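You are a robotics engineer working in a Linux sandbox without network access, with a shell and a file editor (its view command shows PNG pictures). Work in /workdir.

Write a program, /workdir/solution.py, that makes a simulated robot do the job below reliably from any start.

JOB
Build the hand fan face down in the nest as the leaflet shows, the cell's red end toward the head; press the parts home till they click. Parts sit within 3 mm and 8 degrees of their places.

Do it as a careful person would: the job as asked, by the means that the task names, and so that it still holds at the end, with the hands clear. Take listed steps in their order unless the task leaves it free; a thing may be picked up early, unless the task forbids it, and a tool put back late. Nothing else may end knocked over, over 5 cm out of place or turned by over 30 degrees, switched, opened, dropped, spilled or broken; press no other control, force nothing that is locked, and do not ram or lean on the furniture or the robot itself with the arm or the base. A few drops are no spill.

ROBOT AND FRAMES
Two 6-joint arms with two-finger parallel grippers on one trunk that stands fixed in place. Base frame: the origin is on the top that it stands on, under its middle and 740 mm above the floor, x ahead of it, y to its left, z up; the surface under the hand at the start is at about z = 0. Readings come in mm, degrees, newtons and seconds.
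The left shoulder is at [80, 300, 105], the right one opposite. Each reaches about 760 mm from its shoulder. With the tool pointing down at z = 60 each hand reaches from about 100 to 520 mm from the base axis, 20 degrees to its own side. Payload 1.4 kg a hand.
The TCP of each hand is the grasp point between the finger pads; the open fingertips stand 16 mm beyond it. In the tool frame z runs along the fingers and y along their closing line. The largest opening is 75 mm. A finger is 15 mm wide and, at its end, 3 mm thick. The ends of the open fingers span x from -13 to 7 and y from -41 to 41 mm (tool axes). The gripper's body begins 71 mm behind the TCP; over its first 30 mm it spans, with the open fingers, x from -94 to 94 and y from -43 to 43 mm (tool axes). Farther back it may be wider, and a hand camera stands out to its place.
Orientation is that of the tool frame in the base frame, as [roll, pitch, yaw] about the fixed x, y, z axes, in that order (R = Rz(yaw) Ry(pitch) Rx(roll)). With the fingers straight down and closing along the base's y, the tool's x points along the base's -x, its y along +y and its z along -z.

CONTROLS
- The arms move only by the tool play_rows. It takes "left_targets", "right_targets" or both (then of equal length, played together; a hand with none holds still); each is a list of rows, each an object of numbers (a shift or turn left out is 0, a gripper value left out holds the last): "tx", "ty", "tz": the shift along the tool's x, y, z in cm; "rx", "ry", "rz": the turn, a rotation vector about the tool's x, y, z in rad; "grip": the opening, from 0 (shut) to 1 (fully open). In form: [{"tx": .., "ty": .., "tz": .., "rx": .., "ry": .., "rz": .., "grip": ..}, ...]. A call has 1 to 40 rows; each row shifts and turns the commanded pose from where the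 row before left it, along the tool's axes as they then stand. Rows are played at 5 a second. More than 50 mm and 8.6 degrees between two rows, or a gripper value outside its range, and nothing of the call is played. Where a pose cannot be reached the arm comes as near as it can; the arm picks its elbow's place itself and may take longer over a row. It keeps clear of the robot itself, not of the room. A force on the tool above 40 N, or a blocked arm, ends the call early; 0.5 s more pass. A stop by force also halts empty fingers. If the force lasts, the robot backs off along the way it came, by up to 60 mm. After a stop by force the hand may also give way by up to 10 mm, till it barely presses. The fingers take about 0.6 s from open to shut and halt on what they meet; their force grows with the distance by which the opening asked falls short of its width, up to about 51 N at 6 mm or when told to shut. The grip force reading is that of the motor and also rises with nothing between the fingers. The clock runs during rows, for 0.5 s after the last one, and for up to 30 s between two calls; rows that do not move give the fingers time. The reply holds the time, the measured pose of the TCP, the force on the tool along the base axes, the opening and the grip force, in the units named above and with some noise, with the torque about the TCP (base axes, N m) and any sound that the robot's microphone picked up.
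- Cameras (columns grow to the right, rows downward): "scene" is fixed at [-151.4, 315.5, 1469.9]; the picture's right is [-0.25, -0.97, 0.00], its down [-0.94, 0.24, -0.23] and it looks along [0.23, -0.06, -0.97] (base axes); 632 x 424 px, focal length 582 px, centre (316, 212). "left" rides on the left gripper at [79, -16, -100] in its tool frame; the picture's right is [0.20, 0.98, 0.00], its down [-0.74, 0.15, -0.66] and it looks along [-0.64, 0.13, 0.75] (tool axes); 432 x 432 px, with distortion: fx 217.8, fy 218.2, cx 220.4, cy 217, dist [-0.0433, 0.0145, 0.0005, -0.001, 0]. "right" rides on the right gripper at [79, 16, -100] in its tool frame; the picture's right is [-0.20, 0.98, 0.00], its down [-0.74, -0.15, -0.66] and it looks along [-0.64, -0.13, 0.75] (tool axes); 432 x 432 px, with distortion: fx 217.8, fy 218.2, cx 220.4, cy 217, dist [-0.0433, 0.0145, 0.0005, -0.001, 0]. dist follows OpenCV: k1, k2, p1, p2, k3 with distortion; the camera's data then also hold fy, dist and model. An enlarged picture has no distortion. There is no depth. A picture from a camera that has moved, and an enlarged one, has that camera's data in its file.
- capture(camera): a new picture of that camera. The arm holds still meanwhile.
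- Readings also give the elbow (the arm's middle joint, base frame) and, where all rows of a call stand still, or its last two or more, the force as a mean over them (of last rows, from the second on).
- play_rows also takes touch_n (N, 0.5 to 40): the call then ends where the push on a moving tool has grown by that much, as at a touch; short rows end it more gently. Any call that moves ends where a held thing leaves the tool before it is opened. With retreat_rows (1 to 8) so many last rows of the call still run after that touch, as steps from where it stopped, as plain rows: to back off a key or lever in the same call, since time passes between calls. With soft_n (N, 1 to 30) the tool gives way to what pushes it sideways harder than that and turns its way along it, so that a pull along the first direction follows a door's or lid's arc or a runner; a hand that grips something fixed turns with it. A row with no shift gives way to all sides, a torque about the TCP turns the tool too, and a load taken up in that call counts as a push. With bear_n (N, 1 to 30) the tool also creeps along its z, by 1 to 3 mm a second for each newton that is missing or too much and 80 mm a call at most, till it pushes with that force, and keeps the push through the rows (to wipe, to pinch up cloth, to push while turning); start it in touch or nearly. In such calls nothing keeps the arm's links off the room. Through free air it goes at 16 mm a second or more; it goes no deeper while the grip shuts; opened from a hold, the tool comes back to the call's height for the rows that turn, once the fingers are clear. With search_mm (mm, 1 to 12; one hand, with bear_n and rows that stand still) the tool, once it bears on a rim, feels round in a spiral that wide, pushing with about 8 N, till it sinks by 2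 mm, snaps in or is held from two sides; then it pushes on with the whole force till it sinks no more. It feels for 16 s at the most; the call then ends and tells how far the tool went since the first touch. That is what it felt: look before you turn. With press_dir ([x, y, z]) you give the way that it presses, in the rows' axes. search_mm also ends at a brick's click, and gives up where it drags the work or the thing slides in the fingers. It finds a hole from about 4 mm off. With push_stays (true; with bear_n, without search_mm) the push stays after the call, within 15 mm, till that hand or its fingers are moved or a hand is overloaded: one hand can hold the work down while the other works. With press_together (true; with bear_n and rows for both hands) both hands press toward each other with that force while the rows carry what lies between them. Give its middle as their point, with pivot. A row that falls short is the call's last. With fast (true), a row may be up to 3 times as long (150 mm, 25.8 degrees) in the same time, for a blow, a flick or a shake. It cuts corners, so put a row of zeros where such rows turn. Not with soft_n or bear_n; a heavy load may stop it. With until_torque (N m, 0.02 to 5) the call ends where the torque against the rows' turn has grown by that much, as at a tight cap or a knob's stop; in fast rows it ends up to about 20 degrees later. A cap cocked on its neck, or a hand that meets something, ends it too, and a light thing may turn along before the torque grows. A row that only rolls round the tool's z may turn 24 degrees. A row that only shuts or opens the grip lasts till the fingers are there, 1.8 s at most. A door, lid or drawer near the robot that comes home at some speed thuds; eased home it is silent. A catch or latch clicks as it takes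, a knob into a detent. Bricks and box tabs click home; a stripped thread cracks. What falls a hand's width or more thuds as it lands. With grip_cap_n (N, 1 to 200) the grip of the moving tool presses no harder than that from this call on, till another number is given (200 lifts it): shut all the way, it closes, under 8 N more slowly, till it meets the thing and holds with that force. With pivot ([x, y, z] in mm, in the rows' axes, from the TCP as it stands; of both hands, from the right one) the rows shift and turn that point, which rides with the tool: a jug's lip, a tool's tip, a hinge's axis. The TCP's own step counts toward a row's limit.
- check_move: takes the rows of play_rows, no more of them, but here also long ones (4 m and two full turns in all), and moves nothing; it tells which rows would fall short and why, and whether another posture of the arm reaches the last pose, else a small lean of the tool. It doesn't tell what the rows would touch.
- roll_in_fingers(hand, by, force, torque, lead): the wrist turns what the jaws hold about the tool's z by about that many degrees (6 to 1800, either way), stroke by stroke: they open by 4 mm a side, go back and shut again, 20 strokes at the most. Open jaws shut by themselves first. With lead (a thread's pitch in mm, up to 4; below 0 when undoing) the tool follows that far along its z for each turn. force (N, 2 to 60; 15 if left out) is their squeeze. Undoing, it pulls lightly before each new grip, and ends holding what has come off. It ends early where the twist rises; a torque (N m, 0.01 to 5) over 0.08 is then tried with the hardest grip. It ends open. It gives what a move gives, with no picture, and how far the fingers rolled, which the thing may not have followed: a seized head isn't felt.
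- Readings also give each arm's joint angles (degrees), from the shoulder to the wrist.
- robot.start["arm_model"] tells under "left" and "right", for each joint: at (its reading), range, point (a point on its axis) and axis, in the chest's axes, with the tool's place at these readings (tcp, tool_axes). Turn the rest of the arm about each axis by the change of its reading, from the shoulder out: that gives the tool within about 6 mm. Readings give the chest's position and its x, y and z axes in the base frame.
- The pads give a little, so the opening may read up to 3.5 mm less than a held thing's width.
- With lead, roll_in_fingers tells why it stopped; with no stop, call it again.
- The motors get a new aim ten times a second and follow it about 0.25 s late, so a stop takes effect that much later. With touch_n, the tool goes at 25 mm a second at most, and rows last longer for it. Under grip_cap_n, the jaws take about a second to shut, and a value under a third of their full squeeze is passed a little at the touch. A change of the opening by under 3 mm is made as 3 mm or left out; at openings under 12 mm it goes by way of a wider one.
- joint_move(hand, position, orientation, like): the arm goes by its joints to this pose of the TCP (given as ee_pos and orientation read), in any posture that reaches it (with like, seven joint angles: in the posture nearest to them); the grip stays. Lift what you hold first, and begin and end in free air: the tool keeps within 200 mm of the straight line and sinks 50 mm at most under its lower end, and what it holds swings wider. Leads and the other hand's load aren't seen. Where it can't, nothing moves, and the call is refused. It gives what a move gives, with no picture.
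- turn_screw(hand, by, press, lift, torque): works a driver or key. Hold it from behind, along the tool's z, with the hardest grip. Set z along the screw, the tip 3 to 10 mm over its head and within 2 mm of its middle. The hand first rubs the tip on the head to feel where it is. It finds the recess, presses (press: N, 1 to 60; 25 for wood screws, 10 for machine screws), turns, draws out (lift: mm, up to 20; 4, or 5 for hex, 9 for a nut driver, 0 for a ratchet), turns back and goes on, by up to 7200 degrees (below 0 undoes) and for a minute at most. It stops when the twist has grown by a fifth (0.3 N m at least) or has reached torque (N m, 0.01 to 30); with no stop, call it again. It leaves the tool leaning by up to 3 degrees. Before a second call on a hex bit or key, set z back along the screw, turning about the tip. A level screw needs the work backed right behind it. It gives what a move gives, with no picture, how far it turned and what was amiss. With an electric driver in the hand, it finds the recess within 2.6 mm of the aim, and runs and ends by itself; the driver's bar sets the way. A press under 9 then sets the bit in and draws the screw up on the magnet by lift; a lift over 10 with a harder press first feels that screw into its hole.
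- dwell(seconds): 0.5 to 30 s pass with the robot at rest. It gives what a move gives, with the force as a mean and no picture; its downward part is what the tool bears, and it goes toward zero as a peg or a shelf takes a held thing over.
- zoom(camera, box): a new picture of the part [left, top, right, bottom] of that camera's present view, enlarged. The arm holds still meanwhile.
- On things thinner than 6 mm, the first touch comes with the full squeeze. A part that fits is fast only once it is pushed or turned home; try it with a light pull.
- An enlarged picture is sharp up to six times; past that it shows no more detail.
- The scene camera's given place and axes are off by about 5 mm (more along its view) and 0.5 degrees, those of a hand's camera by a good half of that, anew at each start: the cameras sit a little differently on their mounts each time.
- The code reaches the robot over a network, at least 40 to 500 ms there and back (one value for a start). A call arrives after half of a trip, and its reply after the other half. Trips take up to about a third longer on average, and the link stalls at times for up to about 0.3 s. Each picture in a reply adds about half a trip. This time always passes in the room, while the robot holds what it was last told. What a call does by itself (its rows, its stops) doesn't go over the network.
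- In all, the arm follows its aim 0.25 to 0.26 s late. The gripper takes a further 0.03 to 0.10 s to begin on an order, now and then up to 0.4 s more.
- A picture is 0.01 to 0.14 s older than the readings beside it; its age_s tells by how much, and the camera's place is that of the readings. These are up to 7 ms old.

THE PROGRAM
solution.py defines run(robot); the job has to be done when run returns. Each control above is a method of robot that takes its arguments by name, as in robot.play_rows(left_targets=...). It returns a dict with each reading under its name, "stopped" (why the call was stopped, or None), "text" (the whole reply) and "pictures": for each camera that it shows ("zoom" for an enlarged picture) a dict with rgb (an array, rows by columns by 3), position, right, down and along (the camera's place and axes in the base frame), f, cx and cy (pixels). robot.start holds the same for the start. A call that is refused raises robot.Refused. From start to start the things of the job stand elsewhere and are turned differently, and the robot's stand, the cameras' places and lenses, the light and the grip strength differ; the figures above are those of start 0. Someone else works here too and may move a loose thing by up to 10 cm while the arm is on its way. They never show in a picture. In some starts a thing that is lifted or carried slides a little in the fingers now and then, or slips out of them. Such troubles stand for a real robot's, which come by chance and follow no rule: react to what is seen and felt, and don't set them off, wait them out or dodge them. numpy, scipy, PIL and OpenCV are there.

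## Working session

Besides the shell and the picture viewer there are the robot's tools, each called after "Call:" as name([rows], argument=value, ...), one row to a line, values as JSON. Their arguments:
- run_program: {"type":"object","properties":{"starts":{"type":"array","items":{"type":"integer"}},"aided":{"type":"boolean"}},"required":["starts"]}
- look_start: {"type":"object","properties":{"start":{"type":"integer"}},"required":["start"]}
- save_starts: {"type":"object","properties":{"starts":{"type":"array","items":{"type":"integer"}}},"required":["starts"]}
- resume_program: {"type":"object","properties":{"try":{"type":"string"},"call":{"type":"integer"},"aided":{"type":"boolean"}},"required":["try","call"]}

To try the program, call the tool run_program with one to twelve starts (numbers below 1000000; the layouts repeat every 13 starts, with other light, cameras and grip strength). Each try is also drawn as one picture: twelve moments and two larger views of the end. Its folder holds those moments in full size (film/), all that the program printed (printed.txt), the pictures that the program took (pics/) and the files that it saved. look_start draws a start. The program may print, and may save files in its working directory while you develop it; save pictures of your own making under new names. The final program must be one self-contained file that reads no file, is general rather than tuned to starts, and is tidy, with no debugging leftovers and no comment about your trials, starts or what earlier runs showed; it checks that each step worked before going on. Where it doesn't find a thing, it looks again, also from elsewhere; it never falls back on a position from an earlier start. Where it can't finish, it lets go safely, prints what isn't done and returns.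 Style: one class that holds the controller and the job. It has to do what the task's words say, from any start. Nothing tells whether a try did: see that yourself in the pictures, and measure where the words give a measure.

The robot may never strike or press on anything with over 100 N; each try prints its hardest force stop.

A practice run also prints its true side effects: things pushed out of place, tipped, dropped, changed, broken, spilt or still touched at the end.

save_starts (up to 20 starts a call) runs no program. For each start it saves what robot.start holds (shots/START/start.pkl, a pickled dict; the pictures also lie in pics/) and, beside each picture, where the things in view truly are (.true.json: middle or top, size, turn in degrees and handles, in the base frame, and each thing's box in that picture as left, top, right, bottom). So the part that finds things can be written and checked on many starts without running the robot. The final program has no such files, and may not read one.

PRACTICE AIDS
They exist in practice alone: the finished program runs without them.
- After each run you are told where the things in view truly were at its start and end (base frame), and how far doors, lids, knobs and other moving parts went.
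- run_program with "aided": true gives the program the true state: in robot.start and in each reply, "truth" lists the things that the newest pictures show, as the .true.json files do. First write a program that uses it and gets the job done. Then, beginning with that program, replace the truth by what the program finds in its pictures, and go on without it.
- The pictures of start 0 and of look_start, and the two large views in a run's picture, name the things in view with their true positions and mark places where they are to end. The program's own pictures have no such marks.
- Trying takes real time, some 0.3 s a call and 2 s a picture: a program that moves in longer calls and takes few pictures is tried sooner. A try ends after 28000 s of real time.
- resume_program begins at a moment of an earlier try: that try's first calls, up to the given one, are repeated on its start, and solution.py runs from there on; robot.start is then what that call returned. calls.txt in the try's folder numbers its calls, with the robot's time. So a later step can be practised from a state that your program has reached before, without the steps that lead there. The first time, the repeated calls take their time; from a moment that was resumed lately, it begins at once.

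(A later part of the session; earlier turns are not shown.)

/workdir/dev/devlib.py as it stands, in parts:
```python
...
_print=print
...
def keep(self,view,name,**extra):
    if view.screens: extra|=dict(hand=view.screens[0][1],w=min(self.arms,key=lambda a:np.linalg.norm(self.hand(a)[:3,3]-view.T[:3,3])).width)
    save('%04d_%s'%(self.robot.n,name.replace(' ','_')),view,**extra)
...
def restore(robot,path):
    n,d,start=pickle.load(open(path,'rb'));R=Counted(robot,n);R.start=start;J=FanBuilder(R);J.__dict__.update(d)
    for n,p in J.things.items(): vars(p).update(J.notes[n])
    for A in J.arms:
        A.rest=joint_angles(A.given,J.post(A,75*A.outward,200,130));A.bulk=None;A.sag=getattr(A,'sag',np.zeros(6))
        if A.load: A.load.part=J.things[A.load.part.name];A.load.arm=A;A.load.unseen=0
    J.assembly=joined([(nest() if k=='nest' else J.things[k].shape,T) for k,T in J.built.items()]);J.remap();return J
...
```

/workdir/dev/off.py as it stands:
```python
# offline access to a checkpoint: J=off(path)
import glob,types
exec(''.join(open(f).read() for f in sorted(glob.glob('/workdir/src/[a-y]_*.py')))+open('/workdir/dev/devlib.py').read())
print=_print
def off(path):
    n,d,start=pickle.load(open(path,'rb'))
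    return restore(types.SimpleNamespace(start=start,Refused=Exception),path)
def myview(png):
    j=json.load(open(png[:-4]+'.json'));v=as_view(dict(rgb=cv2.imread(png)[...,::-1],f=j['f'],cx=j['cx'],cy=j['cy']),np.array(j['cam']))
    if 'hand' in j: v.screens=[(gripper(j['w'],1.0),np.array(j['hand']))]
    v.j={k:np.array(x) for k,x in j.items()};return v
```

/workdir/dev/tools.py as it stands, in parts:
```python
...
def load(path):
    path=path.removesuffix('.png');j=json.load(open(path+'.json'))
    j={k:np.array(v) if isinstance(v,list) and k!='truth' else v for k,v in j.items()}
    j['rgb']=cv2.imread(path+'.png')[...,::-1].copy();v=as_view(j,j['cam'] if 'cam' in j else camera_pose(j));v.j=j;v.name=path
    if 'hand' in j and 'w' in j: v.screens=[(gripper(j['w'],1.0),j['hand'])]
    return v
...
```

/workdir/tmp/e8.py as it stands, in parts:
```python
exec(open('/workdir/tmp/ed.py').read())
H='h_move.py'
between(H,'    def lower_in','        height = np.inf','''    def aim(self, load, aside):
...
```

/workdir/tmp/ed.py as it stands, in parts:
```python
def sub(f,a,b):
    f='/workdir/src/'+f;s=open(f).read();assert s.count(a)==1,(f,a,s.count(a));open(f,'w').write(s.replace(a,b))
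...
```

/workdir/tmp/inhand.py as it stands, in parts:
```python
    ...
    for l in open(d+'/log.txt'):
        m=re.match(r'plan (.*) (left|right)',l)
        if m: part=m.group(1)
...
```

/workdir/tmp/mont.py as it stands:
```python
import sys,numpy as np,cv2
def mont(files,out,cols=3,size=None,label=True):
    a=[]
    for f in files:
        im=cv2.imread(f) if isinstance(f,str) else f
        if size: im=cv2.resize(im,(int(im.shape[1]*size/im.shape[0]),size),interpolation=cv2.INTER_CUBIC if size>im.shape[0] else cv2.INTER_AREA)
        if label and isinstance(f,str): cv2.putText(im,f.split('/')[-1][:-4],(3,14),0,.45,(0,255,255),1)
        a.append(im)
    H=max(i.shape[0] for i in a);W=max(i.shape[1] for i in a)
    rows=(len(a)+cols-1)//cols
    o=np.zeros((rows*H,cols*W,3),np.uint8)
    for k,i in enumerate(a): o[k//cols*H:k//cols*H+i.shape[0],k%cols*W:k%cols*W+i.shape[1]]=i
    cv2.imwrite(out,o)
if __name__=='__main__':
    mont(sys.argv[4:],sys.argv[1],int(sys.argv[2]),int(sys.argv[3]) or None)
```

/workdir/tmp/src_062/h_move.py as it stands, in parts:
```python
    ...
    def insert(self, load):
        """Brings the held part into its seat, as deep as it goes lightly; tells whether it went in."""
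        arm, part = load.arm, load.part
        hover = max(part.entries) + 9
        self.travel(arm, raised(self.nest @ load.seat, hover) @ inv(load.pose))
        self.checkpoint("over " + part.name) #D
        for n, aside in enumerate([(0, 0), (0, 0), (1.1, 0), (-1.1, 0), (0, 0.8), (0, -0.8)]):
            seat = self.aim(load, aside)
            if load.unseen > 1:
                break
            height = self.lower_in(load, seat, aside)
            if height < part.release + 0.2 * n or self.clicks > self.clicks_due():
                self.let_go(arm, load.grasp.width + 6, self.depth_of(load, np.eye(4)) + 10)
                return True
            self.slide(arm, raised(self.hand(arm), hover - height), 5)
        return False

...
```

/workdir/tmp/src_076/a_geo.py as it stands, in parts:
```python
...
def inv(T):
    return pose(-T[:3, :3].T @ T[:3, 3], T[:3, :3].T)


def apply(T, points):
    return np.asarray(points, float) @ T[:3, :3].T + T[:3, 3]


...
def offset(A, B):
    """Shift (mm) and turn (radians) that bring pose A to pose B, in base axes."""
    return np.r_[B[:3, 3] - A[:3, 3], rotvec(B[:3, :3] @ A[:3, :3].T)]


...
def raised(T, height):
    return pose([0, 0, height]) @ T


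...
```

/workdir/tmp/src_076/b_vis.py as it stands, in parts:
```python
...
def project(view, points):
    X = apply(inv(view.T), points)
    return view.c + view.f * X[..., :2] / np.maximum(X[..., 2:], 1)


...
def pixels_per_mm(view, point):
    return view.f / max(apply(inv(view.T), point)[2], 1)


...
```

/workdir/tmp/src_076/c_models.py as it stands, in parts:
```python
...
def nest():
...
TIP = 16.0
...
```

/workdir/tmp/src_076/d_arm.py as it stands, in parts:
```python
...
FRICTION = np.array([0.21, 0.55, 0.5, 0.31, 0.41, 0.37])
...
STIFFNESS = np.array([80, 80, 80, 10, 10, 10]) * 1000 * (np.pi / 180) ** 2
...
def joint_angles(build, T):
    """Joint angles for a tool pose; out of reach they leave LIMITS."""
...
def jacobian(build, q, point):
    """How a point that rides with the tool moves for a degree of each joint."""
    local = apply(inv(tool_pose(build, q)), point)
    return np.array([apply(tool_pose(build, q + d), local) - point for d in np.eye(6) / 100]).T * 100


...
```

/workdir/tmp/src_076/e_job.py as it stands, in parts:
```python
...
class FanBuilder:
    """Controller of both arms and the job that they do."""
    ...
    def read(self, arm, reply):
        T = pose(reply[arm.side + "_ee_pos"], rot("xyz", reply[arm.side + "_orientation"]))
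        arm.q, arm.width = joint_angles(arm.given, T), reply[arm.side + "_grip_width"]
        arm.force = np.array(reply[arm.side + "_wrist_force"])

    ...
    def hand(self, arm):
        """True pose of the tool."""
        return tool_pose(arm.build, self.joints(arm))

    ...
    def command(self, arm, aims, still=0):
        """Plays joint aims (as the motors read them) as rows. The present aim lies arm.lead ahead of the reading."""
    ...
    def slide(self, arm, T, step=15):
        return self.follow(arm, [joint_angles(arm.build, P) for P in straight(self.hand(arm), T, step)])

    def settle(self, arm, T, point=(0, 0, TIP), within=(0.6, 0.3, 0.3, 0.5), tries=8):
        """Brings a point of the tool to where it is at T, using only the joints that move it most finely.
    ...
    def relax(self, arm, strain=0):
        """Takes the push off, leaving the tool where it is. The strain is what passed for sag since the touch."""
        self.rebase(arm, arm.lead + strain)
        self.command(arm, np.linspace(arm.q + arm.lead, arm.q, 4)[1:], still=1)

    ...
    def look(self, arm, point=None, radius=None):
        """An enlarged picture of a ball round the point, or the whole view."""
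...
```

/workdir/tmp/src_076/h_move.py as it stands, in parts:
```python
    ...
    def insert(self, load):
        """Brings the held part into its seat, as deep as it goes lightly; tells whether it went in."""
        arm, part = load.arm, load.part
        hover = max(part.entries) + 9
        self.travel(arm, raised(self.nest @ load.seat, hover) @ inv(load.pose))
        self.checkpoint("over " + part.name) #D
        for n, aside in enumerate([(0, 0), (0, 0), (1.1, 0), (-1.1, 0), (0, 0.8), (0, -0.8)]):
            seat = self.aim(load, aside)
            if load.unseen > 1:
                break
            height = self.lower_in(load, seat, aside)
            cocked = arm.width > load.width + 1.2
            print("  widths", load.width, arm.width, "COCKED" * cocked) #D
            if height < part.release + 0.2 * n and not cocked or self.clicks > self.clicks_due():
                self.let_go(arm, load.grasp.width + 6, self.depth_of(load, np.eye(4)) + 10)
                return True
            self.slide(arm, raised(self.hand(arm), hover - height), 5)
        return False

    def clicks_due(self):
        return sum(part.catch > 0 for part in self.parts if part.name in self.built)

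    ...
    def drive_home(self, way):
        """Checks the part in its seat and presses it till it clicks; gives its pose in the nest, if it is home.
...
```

```bash
cd /workdir; ls -lt dev | head -20; cat dev/devlib.py; cat dev/res.sh; ls -d runs/06[3-9]* runs/07[0-5]*
```

```text
total 112
-rw-r--r-- 1 agent agent 1912 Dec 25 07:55 moved.py
-rw-r--r-- 1 agent agent 4650 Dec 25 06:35 devlib.py
-rw-r--r-- 1 agent agent 4186 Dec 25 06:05 fake.py
-rw-r--r-- 1 agent agent 1350 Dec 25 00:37 cases.py
-rwxr-xr-x 1 agent agent  199 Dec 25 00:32 seg.sh
-rw-r--r-- 1 agent agent  233 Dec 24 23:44 full.py
-rw-r--r-- 1 agent agent  617 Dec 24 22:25 off.py
-rw-r--r-- 1 agent agent 4561 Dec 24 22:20 tools.py
-rw-r--r-- 1 agent agent 1391 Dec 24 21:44 sm.py
-rwxr-xr-x 1 agent agent  304 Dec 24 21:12 res.sh
-rw-r--r-- 1 agent agent 9647 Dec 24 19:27 m.py
-rw-r--r-- 1 agent agent 4578 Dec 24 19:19 t4.py
-rw-r--r-- 1 agent agent 1203 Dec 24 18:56 t3.py
-rw-r--r-- 1 agent agent 4597 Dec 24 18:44 t2.py
-rw-r--r-- 1 agent agent 1872 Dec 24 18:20 t1.py
-rw-r--r-- 1 agent agent 9351 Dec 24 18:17 vis.py
-rw-r--r-- 1 agent agent 3044 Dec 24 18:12 geo.py
-rw-r--r-- 1 agent agent 5218 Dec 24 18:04 lib0.py


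import json, os, pickle, time, re, sys
np.set_printoptions(precision=2,suppress=True,linewidth=170)
NAMES={'front housing':'front housing','ceramic cooler tile':'cooler tile','round grille':'grille','copper heat sink':'heat sink','small motor':'motor','small rotor':'rotor','bare frame':'frame','driver board':'driver board','banded cell':'cell','cell clamp':'cell clamp','wire loop':'wire loop','open back shell':'back shell','trim ring':'trim ring','parts pallet':'pallet'}
def save(name,view,**extra):
    os.makedirs('my',exist_ok=True)
    cv2.imwrite(f'my/{name}.png',view.rgb[...,::-1])
    json.dump(dict(f=view.f,cx=view.c[0]+.5,cy=view.c[1]+.5,cam=view.T)|extra,open(f'my/{name}.json','w'),default=lambda x:x.tolist())
def start_no(): return int(re.search(r'start(\d+)',os.getcwd()).group(1))
def truth():
    j=json.load(open(f'/workdir/shots/{start_no()%13}/pics/000_scene.true.json'));return {NAMES.get(t['name'],t['name']):t for t in j['things']}
_print=print
def print(*a,show=False):
    with open('log.txt','a') as f: _print(*[round(x,2) if isinstance(x,float) else x for x in a],file=f)
    if show: _print(*a)
class Counted:
    pics,most=0,90
    def __init__(s,r,n=0): s.r,s.n,s.start,s.Refused=r,n,r.start,r.Refused
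    def __getattr__(s,k):
        f=getattr(s.r,k)
        def g(**kw):
            s.n+=1;s.pics+=k=='zoom'
            if s.pics>s.most: print('Stopped: DEV LIMIT');raise SystemExit
            return f(**kw)
        return g
def keep(self,view,name,**extra):
    if view.screens: extra|=dict(hand=view.screens[0][1],w=min(self.arms,key=lambda a:np.linalg.norm(self.hand(a)[:3,3]-view.T[:3,3])).width)
    save('%04d_%s'%(self.robot.n,name.replace(' ','_')),view,**extra)
def heard(self,reply,only=False):
    if only and 'heard' not in reply['text']: return
    odd=[l for l in reply['text'].split('\n') if l and not re.match(r'(time|left_|right_|chest|stops so far|\w+ joints allow)',l)]
    if odd or reply['stopped']: print('  #%d'%self.robot.n,reply['stopped'] or '',' | '.join(odd)[:260])
def checkpoint(self,name,way=None):
    if name.startswith(('built','surveyed','ready')): self.robot.pics=0
    d={k:v for k,v in self.__dict__.items() if k not in('robot','maps','no_mat','mast','parts','things','assembly')}
    d['way']=way;d['notes']={n:{k:v for k,v in vars(p).items() if k in('score','near','fell')} for n,p in self.things.items()}
    d['arms']=[SimpleNamespace(**vars(A)|dict(load=A.load and SimpleNamespace(**vars(A.load)|dict(part=SimpleNamespace(name=A.load.part.name),arm=None)))) for A in self.arms];d['nest_sights']=[]
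    pickle.dump((self.robot.n,d,self.robot.start),open('cp_%04d_%s.pk'%(self.robot.n,name.replace(' ','_')),'wb'));print('== checkpoint',self.robot.n,name,'t %.0f cpu %.0f'%(time.time()-T0,time.process_time()))
def drawn(self,view,items,name):
    im=cv2.resize(view.rgb[...,::-1],None,fx=1.5,fy=1.5,interpolation=cv2.INTER_CUBIC)
    for k,(sh,T) in enumerate(items):
        e,s=visible(view,sh,T,[i for i in items if i[0] is not sh],[1500,400][k>0])
        for p in (project(view,apply(T,on_edges(sh,e,s)[0]))+.5)*1.5-.5: cv2.circle(im,tuple(np.int32(p*16)),12,[(0,255,255),(0,0,255)][k>0],-1,cv2.LINE_AA,4)
    os.makedirs('ov',exist_ok=True);cv2.imwrite('ov/%04d_%s.jpg'%(self.robot.n,name.replace(' ','_')),im)
FanBuilder.drawn=drawn
T0=time.time()
FanBuilder.keep,FanBuilder.heard,FanBuilder.checkpoint=keep,heard,checkpoint
def restore(robot,path):
    n,d,start=pickle.load(open(path,'rb'));R=Counted(robot,n);R.start=start;J=FanBuilder(R);J.__dict__.update(d)
    for n,p in J.things.items(): vars(p).update(J.notes[n])
    for A in J.arms:
        A.rest=joint_angles(A.given,J.post(A,75*A.outward,200,130));A.bulk=None;A.sag=getattr(A,'sag',np.zeros(6))
        if A.load: A.load.part=J.things[A.load.part.name];A.load.arm=A;A.load.unseen=0
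    J.assembly=joined([(nest() if k=='nest' else J.things[k].shape,T) for k,T in J.built.items()]);J.remap();return J
def second_opinion(self,load,seat,nest):
    arm,part=load.arm,load.part
    view=self.look_at_load(load,20);P=self.hand(arm)@load.pose
    self.keep(view,'lowered '+part.name,seat=seat,nest=nest,part=P)
    nest2,seat2=self.seat_in(view,part,load.seat,[(part.shape,P)])
    f=fit([(view,part.shape)],P,spread_of((.3,.2,.5,.5,1,1),self.hand(arm)),.6,[(self.assembly,nest2)],bloom=.1)
    self.drawn(view,[(self.assembly,nest2),(part.shape,f.T)],'lowered '+part.name)
    H=inv(pose(R=self.hand(arm)[:3,:3]@DOWN[:3,:3]))[:3,:3]
    print('  visual gap',H@(f.T[:3,3]-seat2[:3,3]),'encoder',H@(P[:3,3]-seat[:3,3]),'yaw %.1f'%heading(inv(seat2)@f.T),f.met)
FanBuilder.second_opinion=second_opinion
#!/bin/sh
# res.sh checkpoint.pk nparts [python line] : resume body building the next nparts
cat > /workdir/tmp/body.py <<Y
def run(robot):
    J=restore(robot,'$(realpath $1)')
    $3
    for part in [p for p in J.parts if p.name not in J.built][:$2]:
        J.build_in(part)
Y
/workdir/mk tmp/body.py
runs/063_start61
runs/064_start64
runs/065_start64
runs/066_start64
runs/067_start64
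runs/068_start64
runs/069_start64
runs/070_start64
runs/071_start64
runs/072_start64
runs/073_start68
runs/074_start68
runs/075_start68
```

```bash
cd /workdir; for r in 073 074 075; do echo == $r; awk '/^def run\(robot\)/{f=1} f' runs/${r}_start68/solution.py | tail -50; grep -v -E "settle|nest \[|work \[" runs/${r}_start68/log.txt | cut -c1-170 | head -50; done; sed -n 1,200p src/d_arm.py
```

```text
== 073
def run(robot):
    J=restore(robot,'/workdir/runs/062_start68/cp_0635_over_wire_loop.pk')
    arm=[a for a in J.arms if a.load][0];way=arm.load;arm.load=None;J.read(arm,robot.start);arm.lead=np.zeros(6)
    try: J.drive_home(way)
    except SystemExit: pass
  placed [0.38 0.04 1.2  5.07 0.03 0.07] 0.53 80.09 0.42 48.43 
  steady [ 0.37 -1.19  0.19] [0.4 0.8 9.1] [-49.39  46.99  66.88  37.89  49.96 -14.5 ]
== 074
def run(robot):
    J=restore(robot,'/workdir/runs/062_start68/cp_0635_over_wire_loop.pk')
    arm=[a for a in J.arms if a.load][0];way=arm.load;arm.load=None;J.read(arm,robot.start);arm.lead=np.zeros(6);part=way.part
    J.grip(arm,74);S=J.nest@way.seat;pt=apply(S,[0,15,4])
    for a in (0,60,90,120,180,240,270,300):
        opts=[]
        for lean in (0,-15,15):
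          for h in (25,40):
           for d in (0,-20,20):
            T=pose(pt+[0,0,h+16])@pose(R=S[:3,:3])@spin('z',a)@DOWN@pose([d,0,0])@spin('y',lean);q=joint_angles(arm.build,T)
            if room_in_joints(arm,q)>3 and J.airy(arm,q,3): opts.append(T)
        if not opts or not J.reach(arm,opts[0]): _print(a,'no');continue
        v=J.look(arm,apply(S,part.middle),part.radius+20);nest,seat=J.seat_in(v,part,way.seat,[(part.shape,S)])
        J.keep(v,'side %d'%a,seat=seat);_print(a,apply(inv(seat),v.T[:3,3]))
== 075
def run(robot):
    J=restore(robot,'/workdir/runs/062_start68/cp_0635_over_wire_loop.pk')
    arm=[a for a in J.arms if a.load][0];way=arm.load;arm.load=None;J.read(arm,robot.start);arm.lead=np.zeros(6)
    try: J.drive_home(way)
    except SystemExit: pass
  placed [0.39 0.06 1.2  5.1  0.02 0.04] 0.53 79.2 0.41 47.24 
  steady [ 0.46 -1.41  0.61] [-1.5  1.3  7.1] [-49.48  47.11  66.34  38.53  49.52 -14.2 ]


# ---------------------------------------------------------------- the arms

SHOULDER = (20.0, 105.0)
LINKS = np.array([264.0, 252.25, 74.0])
ELBOW_SET = 13.76
WRIST_TO_TCP = np.array([44.0, 0.0, 166.3])
LIMITS = np.array([(-148, 148), (-88, 118), (22, 175), (-88, 88), (-88, 88), (-118, 118)], float)
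FRICTION = np.array([0.21, 0.55, 0.5, 0.31, 0.41, 0.37])
BACKLASH = np.array([0.15, 0, 0, 0.05, 0.05, 0])
STIFFNESS = np.array([80, 80, 80, 10, 10, 10]) * 1000 * (np.pi / 180) ** 2


def arm_chain(build, q):
    """Shoulder, elbow, wrist pitch joint and wrist centre for the joint angles q.

    The build tells where the arm stands and how the tool sits on its flange."""
    pitch = np.radians([q[1], q[1] + q[2] - ELBOW_SET, q[1] + q[2] + q[3]])
    out = np.cumsum([SHOULDER[0], *LINKS * np.sin(pitch)])
    up = np.cumsum([SHOULDER[1], *LINKS * np.cos(pitch)])
    return apply(build.stand, np.array([out * np.cos(np.radians(q[0])), out * np.sin(np.radians(q[0])), up]).T)


def tool_pose(build, q):
    a = np.radians(q)
    R = build.stand[:3, :3] @ turn([0, 0, a[0]]) @ turn([0, a[1:4].sum(), 0]) @ turn([a[4], 0, 0]) @ turn([0, 0, a[5]])
    return pose(arm_chain(build, q)[-1] + R @ WRIST_TO_TCP, R) @ build.flange


def joint_angles(build, T):
    """Joint angles for a tool pose; out of reach they leave LIMITS."""
    T = inv(build.stand) @ T @ inv(build.flange)
    x, y, z = T[:3, 3] - T[:3, :3] @ WRIST_TO_TCP
    swing = np.arctan2(y, x)
    M = turn([0, 0, -swing]) @ T[:3, :3]
    pitch = np.arctan2(M[0, 2], M[2, 2]) % (2 * np.pi)
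    out, up = np.hypot(x, y) - SHOULDER[0] - LINKS[2] * np.sin(pitch), z - SHOULDER[1] - LINKS[2] * np.cos(pitch)
    a, b = LINKS[:2]
    bend = np.arccos(min(max((out ** 2 + up ** 2 - a ** 2 - b ** 2) / (2 * a * b), -1), 1))
    bend = max(bend, np.radians(LIMITS[2, 0] - 4 - ELBOW_SET))
    shoulder = np.arctan2(out, up) - np.arctan2(b * np.sin(bend), a + b * np.cos(bend))
    elbow = bend + np.radians(ELBOW_SET)
    return np.degrees([swing, shoulder, elbow, pitch - shoulder - elbow, -np.arcsin(min(max(M[1, 2], -1), 1)),
                       np.arctan2(M[1, 0], M[1, 1])])


def jacobian(build, q, point):
    """How a point that rides with the tool moves for a degree of each joint."""
    local = apply(inv(tool_pose(build, q)), point)
    return np.array([apply(tool_pose(build, q + d), local) - point for d in np.eye(6) / 100]).T * 100


def room_in_joints(arm, q):
    """How far the readings at the true joint angles q are from their limits."""
    reading = q - arm.errors
    return min((reading - LIMITS[:, 0]).min(), (LIMITS[:, 1] - reading).min())


def straight(A, B, step, turn_step=6.0):
    """Poses from A (left out) to B along a straight line."""
    d = offset(A, B)
    n = int(max(np.linalg.norm(d[:3]) / step, np.degrees(np.linalg.norm(d[3:])) / turn_step)) + 1
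    return [nudged(A, d * k / n) for k in range(1, n + 1)]


def grid(xs, ys, zs):
    return np.stack(np.meshgrid(xs, ys, zs), -1).reshape(-1, 3)


def finger_points():
    """Points on one finger, with its inner face at y = 0."""
    points = []
    for d in (0, 1.5, 3, 5, 7, 9, 12, 15, 19, 23, 28, 34, 41, 50, 58, 67, 76):
        back, inner, outer = (np.interp(d, FINGER[:, 0], FINGER[:, k]) for k in (1, 2, 3))
        back = min(back, -6.3 - 0.94 * d)
        points.append(grid(np.linspace(back, 6.5, 9 + (d > 8) * 5), np.linspace(inner, outer, 3), [TIP - d]))
    return np.vstack(points)


FINGER_POINTS = finger_points()
BALL = unit(np.array([p for p in grid(*[(-1, -0.4, 0.4, 1)] * 3) if np.abs(p).max() == 1]))
HAND_POINTS = np.vstack([grid([20, 40, 58, 79, 100], [-36, -12, 12, 36], [-84, -125]),
                         *[BALL * 38 + [-44, 0, z] for z in (-125, -166)]])
BODY_POINTS = grid(np.linspace(-94, 8, 8), np.linspace(-1, 1, 9), [-60, -95])


def both_fingers(width, every=1):
    points = FINGER_POINTS[::every] + [0, width / 2, 0]
    return np.vstack([points, points * [1, -1, 1]])


def arm_points(build, q, T, width):
    """Points on the hand's body, the wrist and the forearm."""
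    _, elbow, pitch_joint, wrist = arm_chain(build, q)
    outward = np.cross(pitch_joint - wrist, [np.sin(np.radians(q[0])), -np.cos(np.radians(q[0])), 0]) / LINKS[2]
    balls = [wrist + 45 * outward, pitch_joint, *[pitch_joint + (elbow - pitch_joint) * s for s in (0.25, 0.5)]]
    body = BODY_POINTS * [1, max(45, width / 2 + 28), 1]
    return np.vstack([apply(T, HAND_POINTS), apply(T, body), *[BALL * 42 + p for p in balls]])


def room_from_arm(arm, reading, points):
    """How far points are from the limit that the robot keeps round an arm's foot and upper arm."""
    foot = np.linalg.norm((np.abs(points - [*arm.base, 42]) - [7, 76, 0]).clip(0), axis=1) - 33.5
    shoulder, elbow = arm_chain(arm.given, reading)[:2]
    share = ((points - shoulder) @ (elbow - shoulder) / LINKS[0] ** 2).clip(0, 1)
    return np.minimum(foot, np.linalg.norm(points - shoulder - share[:, None] * (elbow - shoulder), axis=1) - 47)


def room_from_self(arm, q, width):
    """How far the hand and its camera are from that limit of their own arm, which goes by the readings."""
    body = grid([-94, -64, -35, -6], [-44, 0, 44], [-65, -95])
    points = np.vstack([both_fingers(width, 4), body, [77.5, -16 * arm.outward, -115]])
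    room = room_from_arm(arm, q - arm.errors, apply(tool_pose(arm.given, q - arm.errors), points))
    return min(room[:-1].min(), room[-1] - 17)


# ---------------------------------------------------------------- the bench as a map of heights

MAP_CORNER, MAP_SIZE = np.array([-300, -850]), (1000, 1700)
MAT_CELL = 4
TALL = 400.0


def cells(points):
    """Map rows and columns of points."""
    index = np.clip(np.rint(points[..., :2] - MAP_CORNER).astype(int), 0, np.array(MAP_SIZE) - 1)
    return index[..., 0], index[..., 1]


def round_kernel(radius):
    return cv2.getStructuringElement(cv2.MORPH_ELLIPSE, (2 * radius + 1,) * 2)


def paint_heights(heights, shape, T):
    corners = apply(T, shape.V)[shape.F[shape.normal @ T[2, :3] > 0.02]]
    layer = np.full_like(heights, -1)
    tops = corners[..., 2].max(1)
    pixels = np.rint((corners[..., :2] - MAP_CORNER)[..., ::-1] * 8).astype(np.int32)
    for k in np.argsort(tops):
        cv2.fillConvexPoly(layer, pixels[k], float(tops[k]), cv2.LINE_8, 3)
    np.maximum(heights, layer, out=heights)


def headroom(heights, points):
    return (points[:, 2] - heights[cells(points)]).min()


def landed(view, part, T, heights):
    """The pose T moved along the line of sight till the part lies on what is under it."""
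    below = cv2.erode(heights.clip(0), round_kernel(1))
    poses = [at_height(view, part, T, T[2, 3] + lift) for lift in np.arange(-8, 8.1, 0.25)]
    return min(poses, key=lambda P: abs(headroom(below, apply(P, part.shape.V))))


def widened(heights):
    """The map as it is and with everything on it widened, by margin."""
    maps = {0: heights, 1: cv2.dilate(heights, round_kernel(1)), 3: cv2.dilate(heights, round_kernel(3))}
    for narrow, wide in ((3, 6), (6, 12), (12, 21)):
        maps[wide] = cv2.dilate(maps[narrow], round_kernel(3), iterations=(wide - narrow) // 3)
    return maps


def mat_points():
    x, y = np.meshgrid(*[np.arange(0, n, MAT_CELL) + c for n, c in zip(MAP_SIZE, MAP_CORNER)], indexing="ij")
    return np.stack([x, y, 0 * x], -1)


def behind_mat(mat, paper, least):
    """Heights beyond the last green seen in each lane: there the cartons stand, and the leaflet that leans back."""
    patches, _ = ndimage.label(ndimage.binary_opening(mat, np.ones((2, 3))))
    mat = (np.bincount(patches.ravel())[patches] > 400) & (patches > 0)
    rows = np.arange(len(mat))[:, None]
    bulky = ndimage.grey_opening(~mat & (rows * MAT_CELL > least - MAP_CORNER[0]), 110 // MAT_CELL)
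    last = ((mat & ~np.logical_or.accumulate(bulky)) * rows).max(0)
    last = ndimage.grey_opening(ndimage.grey_closing(last, 80 // MAT_CELL), 130 // MAT_CELL)
    strip = np.take_along_axis(paper, np.minimum(last + np.arange(1, 6)[:, None], len(mat) - 1), 0).sum(0) > 0
    leaflet = ndimage.binary_erosion(ndimage.binary_opening(ndimage.binary_closing(strip, np.ones(5)), np.ones(60)),
                                     np.ones(9))
    depth = np.arange(MAP_SIZE[0])[:, None] - np.maximum(last * MAT_CELL, least - MAP_CORNER[0]).repeat(MAT_CELL)
    return np.where(depth > 0, np.where(leaflet.repeat(MAT_CELL), np.minimum(15 + 2.8 * depth, TALL), TALL), -1)
```

```bash
cd /workdir; ls runs/074_start68/my runs/075_start68/my; cat runs/075_start68/printed.txt | head -40; python3 tmp/mont.py tmp/m.png 3 620 runs/074_start68/my/*.png
```

```text
runs/074_start68/my:
0639_side_60.json
0639_side_60.png
0642_side_90.json
0642_side_90.png
0645_side_120.json
0645_side_120.png
0648_side_180.json
0648_side_180.png
0651_side_240.json
0651_side_240.png
0654_side_270.json
0654_side_270.png

runs/075_start68/my:
0639_placed_wire_loop.json
0639_placed_wire_loop.png
0654_side_1_0.json
0654_side_1_0.png
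0657_side_1_-7.json
0657_side_1_-7.png
0660_side_1_-14.json
0660_side_1_-14.png
0663_side_1_-21.json
0663_side_1_-21.png
0666_side_9_-10.json
0666_side_9_-10.png
0669_side_19_0.json
0669_side_19_0.png
0672_side_24_0.json
0672_side_24_0.png
1.5 0 [ 1.37 -0.77 -0.39] [ 0.3 -1.   3.1] 0
1.5 -0.7 [ 0.9  -1.95 -0.28] [ 0.7 -0.2  3.1] 0
1.5 -1.4 [ 1.3  -4.41  0.34] [0.2 0.9 0.8] 0
1.5 -2.1 [  4.55 -10.38  -0.91] [-0.7 -0.3  0. ] 0
9 -1 [ 6.6  -7.14 -5.43] [ 1.31 -2.1   4.5 ] 0
19 0 [ 7.55 -6.55 -6.5 ] [ 1.11 -2.5  15.9 ] 0
24 0 [ 7.85 -6.47 -6.96] [-0.9 -1.3 18.7] 0
```

View /workdir/tmp/m.png

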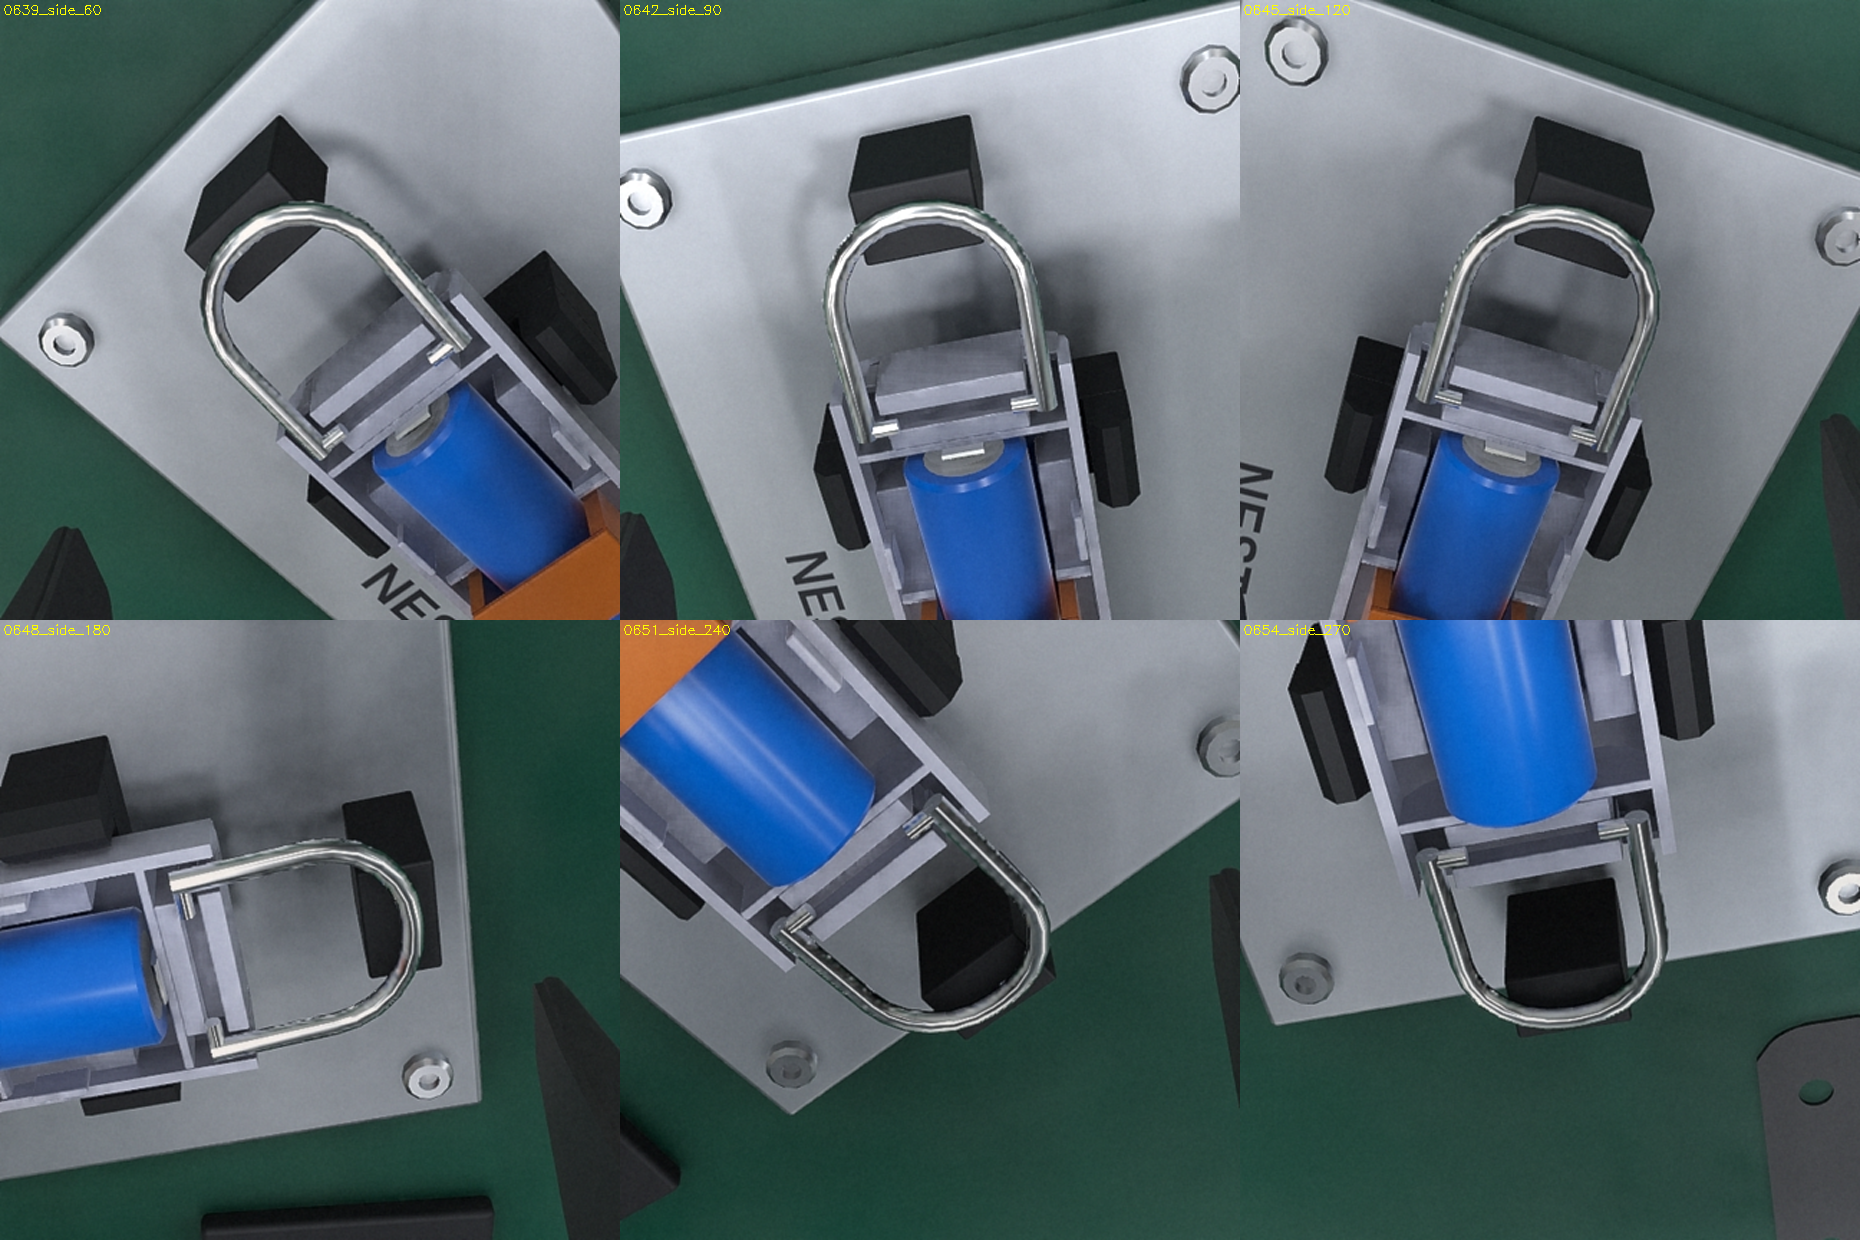

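```bash
cd /workdir; cat > tmp/t8.py <<'E'
exec(open('/workdir/dev/off.py').read())
ims=[]
for f in sorted(glob.glob('runs/074_start68/my/*.png')):
    v=myview(f);seat=np.array(v.j['seat'])
    print(f[-12:],apply(inv(seat),v.T[:3,3]).round(0), pixels_per_mm(v,seat[:3,3]))
    row=[]
    for x in (-11,11):
        c=project(v,apply(seat,[x,15.1,4.3]));S=7;h=32
        M=np.array([[S,0,S*(h-c[0])],[0,S,S*(h-c[1])]],float)
        im=cv2.warpAffine(np.ascontiguousarray(v.rgb[...,::-1]),M,(2*h*S,2*h*S),flags=cv2.INTER_CUBIC)
        row.append(im)
    ims.append(np.hstack(row))
cv2.imwrite('tmp/m.png',np.vstack([np.hstack(ims[k:k+2]) for k in (0,2,4)]))
E
python3 tmp/t8.py
```

```text
_side_60.png [-54. -47. 150.] 5.185898096698941
_side_90.png [-18. -66. 147.] 5.193114921285575
side_120.png [ 25. -65. 147.] 5.186513489672896
side_180.png [ 82.  -2. 146.] 5.272572510173266
side_240.png [ 56.  78. 149.] 5.320689486634822
side_270.png [ 17.  94. 147.] 5.359286439384717
```

View /workdir/tmp/m.png

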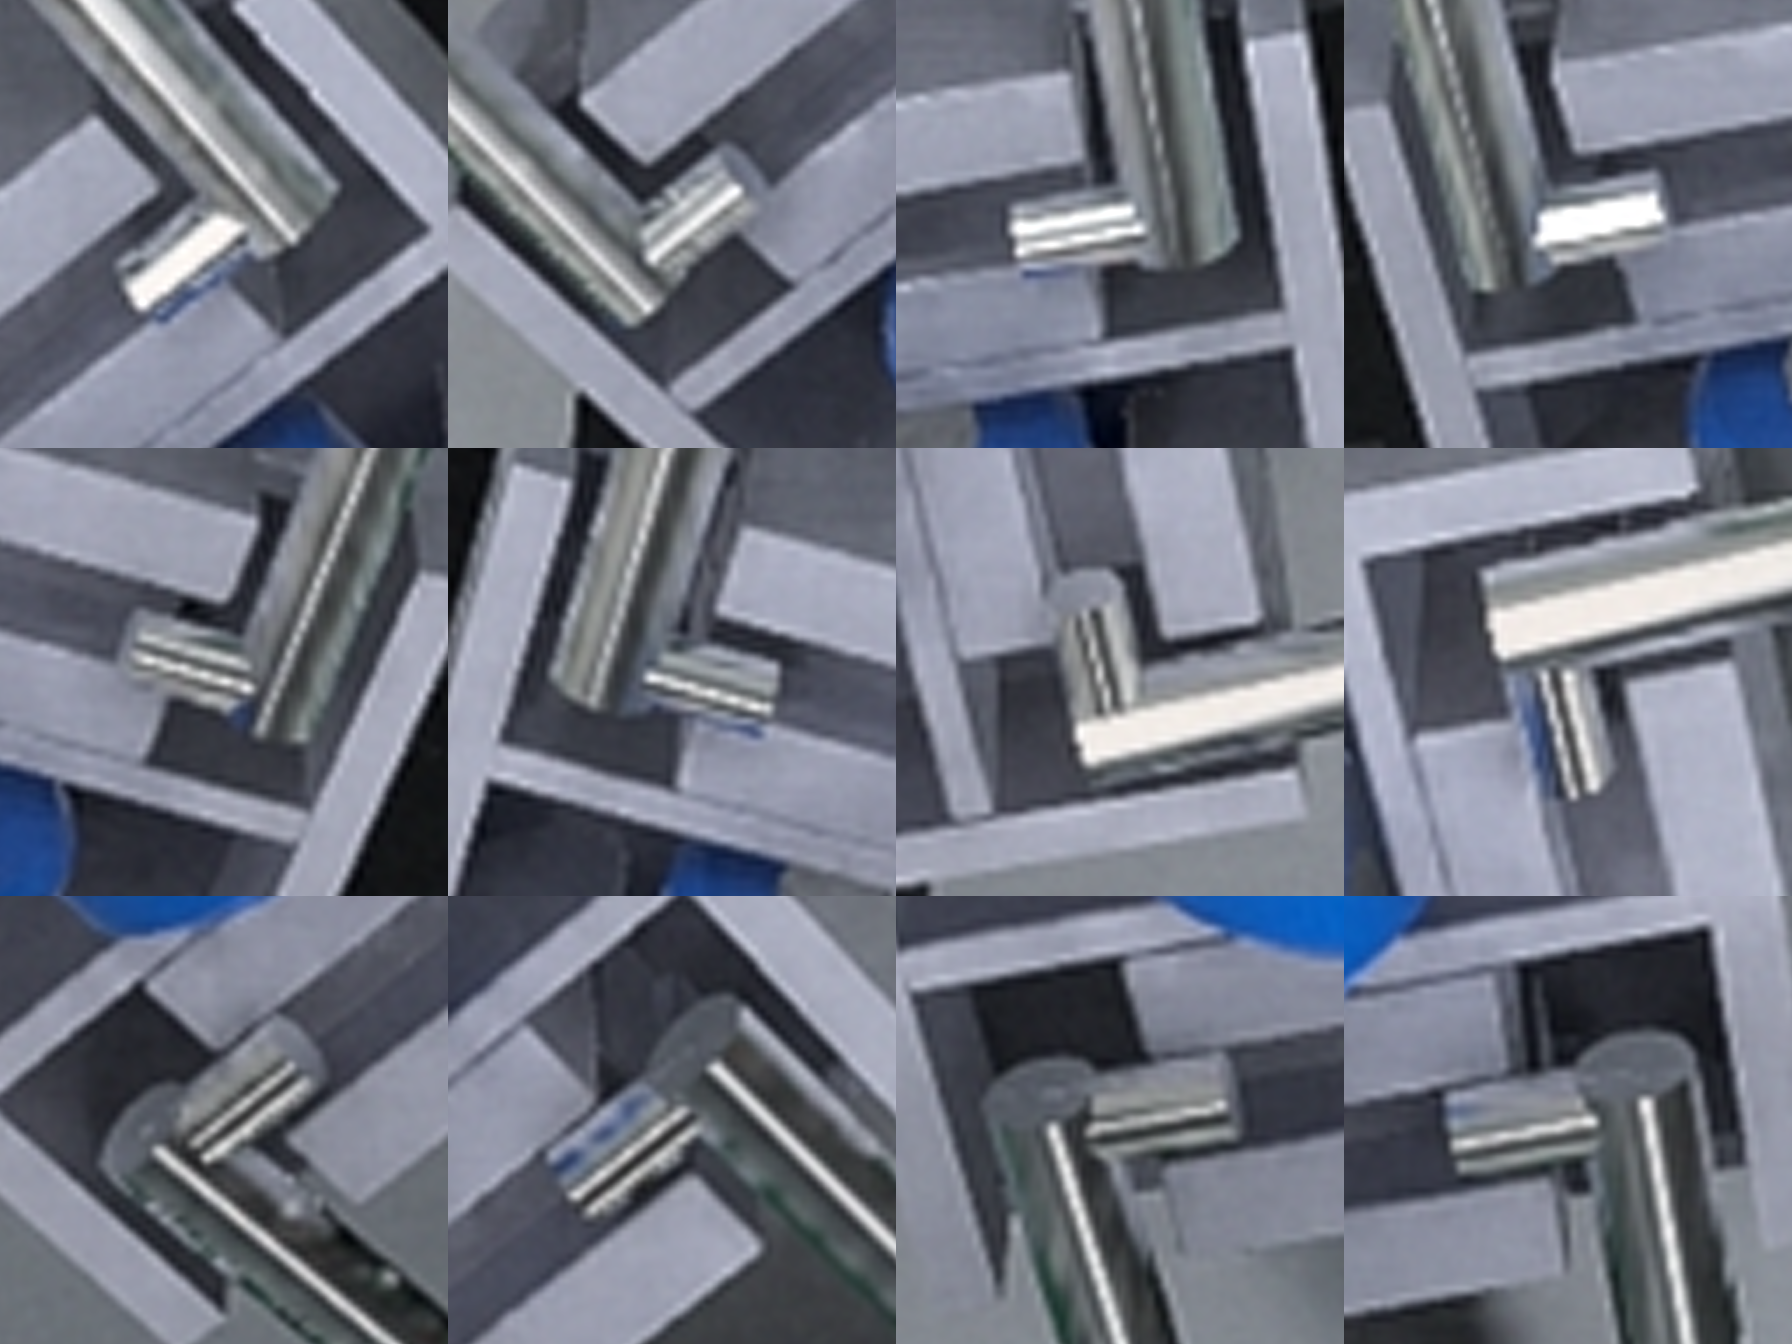

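```bash
cd /workdir; grep -h widths runs/063*/log.txt; grep -h -B0 -A0 -E "^plan|widths" runs/076_*/log.txt | awk '/^plan/{p=$2" "$3} /widths/{print p, $2, $3}' | sed -E 's/ (left|right)//' | awk '{k=$1; a=$(NF-1); b=$NF; if(!(k$2 in n)){} key=(NF==4)?$1" "$2:$1; n[key]++; if(!(key in lo)||b<lo[key])lo[key]=b; if(b>hi[key])hi[key]=b; if(b-a>d[key])d[key]=b-a} END{for(k in n)print k,n[k],lo[k],hi[k],d[k]}'; grep -h "  grip " runs/062_*/log.txt | awk '{k=$3; n[k]++; if(!(k in lo)||$2<lo[k])lo[k]=$2; if($2>hi[k])hi[k]=$2} END{for(k in n)print k,n[k],lo[k],hi[k]}'; sed -n 785,800p runs/062_start61/calls.txt | head -3; grep -n -E "checkpoint (7|8)[0-9][0-9]" runs/062_start61/log.txt; for f in runs/062_start61/my/0{79,80,81,82}*.json; do python3 -c "
import json,sys; print('$f'[-32:], json.load(open('$f')).get('w'))"; done
```

```text
back shell 201 33.0 33.7 3
rotor 12 16.0 16.4 
cell 23 16.7 17.0 
cell clamp 12 23.7 24.0 
motor 13 13.5 13.7 
wire loop 26 27.0 27.5 
driver board 12 10.6 10.9 
frame 12 32.8 33.1 
heat sink 12 18.5 19.1 
front housing 12 57.6 58.0 
cooler tile 12 18.5 18.8 
33.8 20 23.1 33.1
14.2 6 12.9 13.0
28.6 14 27.2 27.5
11.6 11 10.6 11.0
14 10 12.1 12.4
15 27 13.4 14.1
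18 28 16.0 17.0
20 25 18.5 19.1
21 2 20.1 20.4
25 13 23.6 24.0
34 16 32.7 33.1
59 27 57.5 72.9
65 1 64.0 64.0
785 1237.3 s play_rows
786 1238.3 s play_rows
787 1238.6 s zoom
489:== checkpoint 716 over wire loop t 1453 cpu 135
522:== checkpoint 757 built wire loop t 1560 cpu 153
546:== checkpoint 798 over back shell t 1624 cpu 157
589:== checkpoint 842 trouble t 1718 cpu 164
604:== checkpoint 861 trouble t 1751 cpu 170
622:== checkpoint 886 over back shell t 1793 cpu 176
t61/my/0797_held_back_shell.json 30.9
61/my/0800_hover_back_shell.json 33.5
61/my/0803_hover_back_shell.json 33.5
61/my/0810_hover_back_shell.json 33.5
/my/0819_lowered_back_shell.json 33.5
1/my/0826_placed_back_shell.json 55.5grep: runs/063*/log.txt: No such file or directory
```

```bash
cd /workdir; sed -n 546,604p runs/062_start61/log.txt | grep -v -E "settle|nest \[|work \[" | cut -c1-200; ls runs/063_start61; for f in runs/062_start61/my/*.json; do python3 -c "
import json,sys; print('$f'.split('/')[-1], json.load(open('$f')).get('w'))"; done | grep -E "lowered|held" | tr '\n' ';'
```

```text
== checkpoint 798 over back shell t 1624 cpu 157
  in hand [-0.01 -0.04 -0.01 -0.05 -0.09 -0.64] 0.53 415.48 0.56 478.66 
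  in hand [-0.01 -0.03 -0.01 -0.04 -0.01 -0.01] 0.53 413.35 0.54 430.77 
  start [ 0.56  0.61 17.02] dipped [-0.4  -0.29 11.31]
  in hand [ 0.03 -0.03  0.01 -0.04 -0.41 -0.05] 0.49 347.74 0.53 408.49 
  start [0.39 0.3  7.66] dipped [0.17 0.07 3.7 ]
  slid [0.46 0.01 3.26]
  lowered [0.46 0.01 3.26] [-1.5  1.2  6. ]
  visual gap [-0.93 -0.59  3.82] encoder [-0.03 -0.41  3.27] yaw -0.1 0.48
  strain [ 0.04  1.15  0.4  -0.72 -0.36 -0.01]
  relaxed [0.27 0.11 3.77] [ 1.2 -1.4  0.5]
  placed [ 0.03 -0.01  0.59 -0.16 -0.01 -0.08] 0.37 256.87 0.4 282.11 
  push 24 [  4.76  -2.26 -27.22] [-1.  -1.9  7. ]
  #838  heard: pop
  placed [-0.    0.03  1.5   0.52 -0.49  0.21] 0.23 -24.64 0.27 35.34 
TROUBLE the back shell is not in its seat
== checkpoint 842 trouble t 1718 cpu 164
doubt [282.18 174.3    8.  ] 50
  blob [372.18 156.21   8.  ] 43.0
  heap 252 0.54 [[0.12, 0.99, 0.03, 329.59], [-0.99, 0.12, 0.04, 176.26], [0.04, -0.04, 1.0, 46.64]]
  landed [329.32 176.66  47.89]
plan back shell left direct 0.94 0
  sight [-3.31 -4.78 -1.13 -1.12  2.51  0.05] 0.51 r 295.22 free z -1.07
  grip 23.1 33.8 off [ 0.11  0.54 -0.32] [0.78 0.05 1.11]
TROUBLE the fingers missed the back shell
== checkpoint 861 trouble t 1751 cpu 170
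calls.txt
film
film.png
my
pics
printed.txt
solution.py
0167_held_front_housing.json 57.9;0187_lowered_front_housing.json 57.9;0205_held_cooler_tile.json 18.7;0216_lowered_cooler_tile.json 18.7;0238_held_heat_sink.json 18.9;0248_lowered_heat_sink.json 18.9;0280_held_motor.json 13.8;0305_held_motor.json 13.7;0318_lowered_motor.json 13.7;0349_held_rotor.json 16.2;0368_lowered_rotor.json 16.2;0398_held_frame.json 32.9;0416_lowered_frame.json 32.9;0445_held_driver_board.json 10.9;0463_lowered_driver_board.json 10.9;0497_held_cell.json 64.0;0522_held_cell.json 16.8;0545_lowered_cell.json 16.8;0571_held_cell_clamp.json 23.8;0585_lowered_cell_clamp.json 23.8;0613_held_wire_loop.json 27.2;0624_lowered_wire_loop.json 27.2;0715_held_wire_loop.json 27.2;0729_lowered_wire_loop.json 27.2;0775_held_back_shell.json 31.1;0797_held_back_shell.json 30.9;0819_lowered_back_shell.json 33.5;0885_held_back_shell.json 33.1;0913_lowered_back_shell.json 34.2;0955_held_back_shell.json 30.9;0982_lowered_back_shell.json 34.5;
```

```bash
cd /workdir
python3 - <<'E'
exec(open('/workdir/tmp/ed.py').read())
sub('h_move.py','''            cocked = arm.width > load.width + 1.2
            print("  widths", load.width, arm.width, "COCKED" * cocked) #D
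            if height < part.release + 0.2 * n and not cocked or self.clicks > self.clicks_due():''','''            if height < part.release + 0.2 * n or self.clicks > self.clicks_due():''')
E
cat > tmp/exp1.py <<'E'
def bear2(self, arm, T, point, force, side=(0,0), twist=0):
    q, start = joint_angles(arm.build, T), arm.q + arm.lead
    give = np.r_[side, -force] @ jacobian(arm.build, q, apply(T, point)) / STIFFNESS
    give[5] += twist
    aim = q - arm.errors - arm.play + give + np.clip(give, -FRICTION, FRICTION)
    return self.command(arm, np.linspace(start, aim, 2 + int(np.abs(aim - start).max() / 1.2))[1:], still=2)
def push2(self, arm, goal, most):
    S=self.nest@self.cur.seat;N=self.nest[:3,:3]
    def note(tag):
        v=self.look(arm,apply(S,[0,12,4]),30);self.keep(v,'p '+tag,seat=S)
        _print(tag,N.T@(apply(self.hand(arm),[0,0,TIP])-apply(goal,[0,0,TIP])),'rot',np.degrees(N.T@offset(goal,self.hand(arm))[3:]),'F',N.T@arm.force,self.clicks-self.clicks_due())
        return self.clicks>self.clicks_due()
    self.slide(arm, raised(goal, 5), 5)
    self.settle(arm, raised(goal, 5), within=(1, 0.5, 0.5, 2))
    self.slide(arm, goal, 3)
    note('0')
    for force,side,twist in STEPS:
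        ok=bear2(self,arm,goal,(0,0,TIP),force,N[:2,:2]@side,twist)
        if note('%d_%d_%d_%d'%(force,*side,twist)) or not ok: break
    self.relax(arm)
    self.slide(arm, raised(self.hand(arm), 18), 8)
    if self.clicks<=self.clicks_due(): raise SystemExit
FanBuilder.push=push2
STEPS=[(4,(0,0),0),(9,(0,0),0),(14,(0,0),0),(19,(0,0),0),(22,(0,0),0),(22,(0,-2),0),(22,(0,-4),0),(22,(0,-6),0),(22,(0,-3),1),(22,(0,-3),-1),(22,(0,0),0),(22,(0,3),0)]
def run(robot):
    J=restore(robot,'/workdir/runs/076_start76/cp_0670_over_wire_loop.pk')
    arm=[a for a in J.arms if a.load][0];J.cur=way=arm.load
    try:
        J.insert(way);J.drive_home(way)
    except SystemExit: pass
E
./mk tmp/exp1.py
```

```text
built
```

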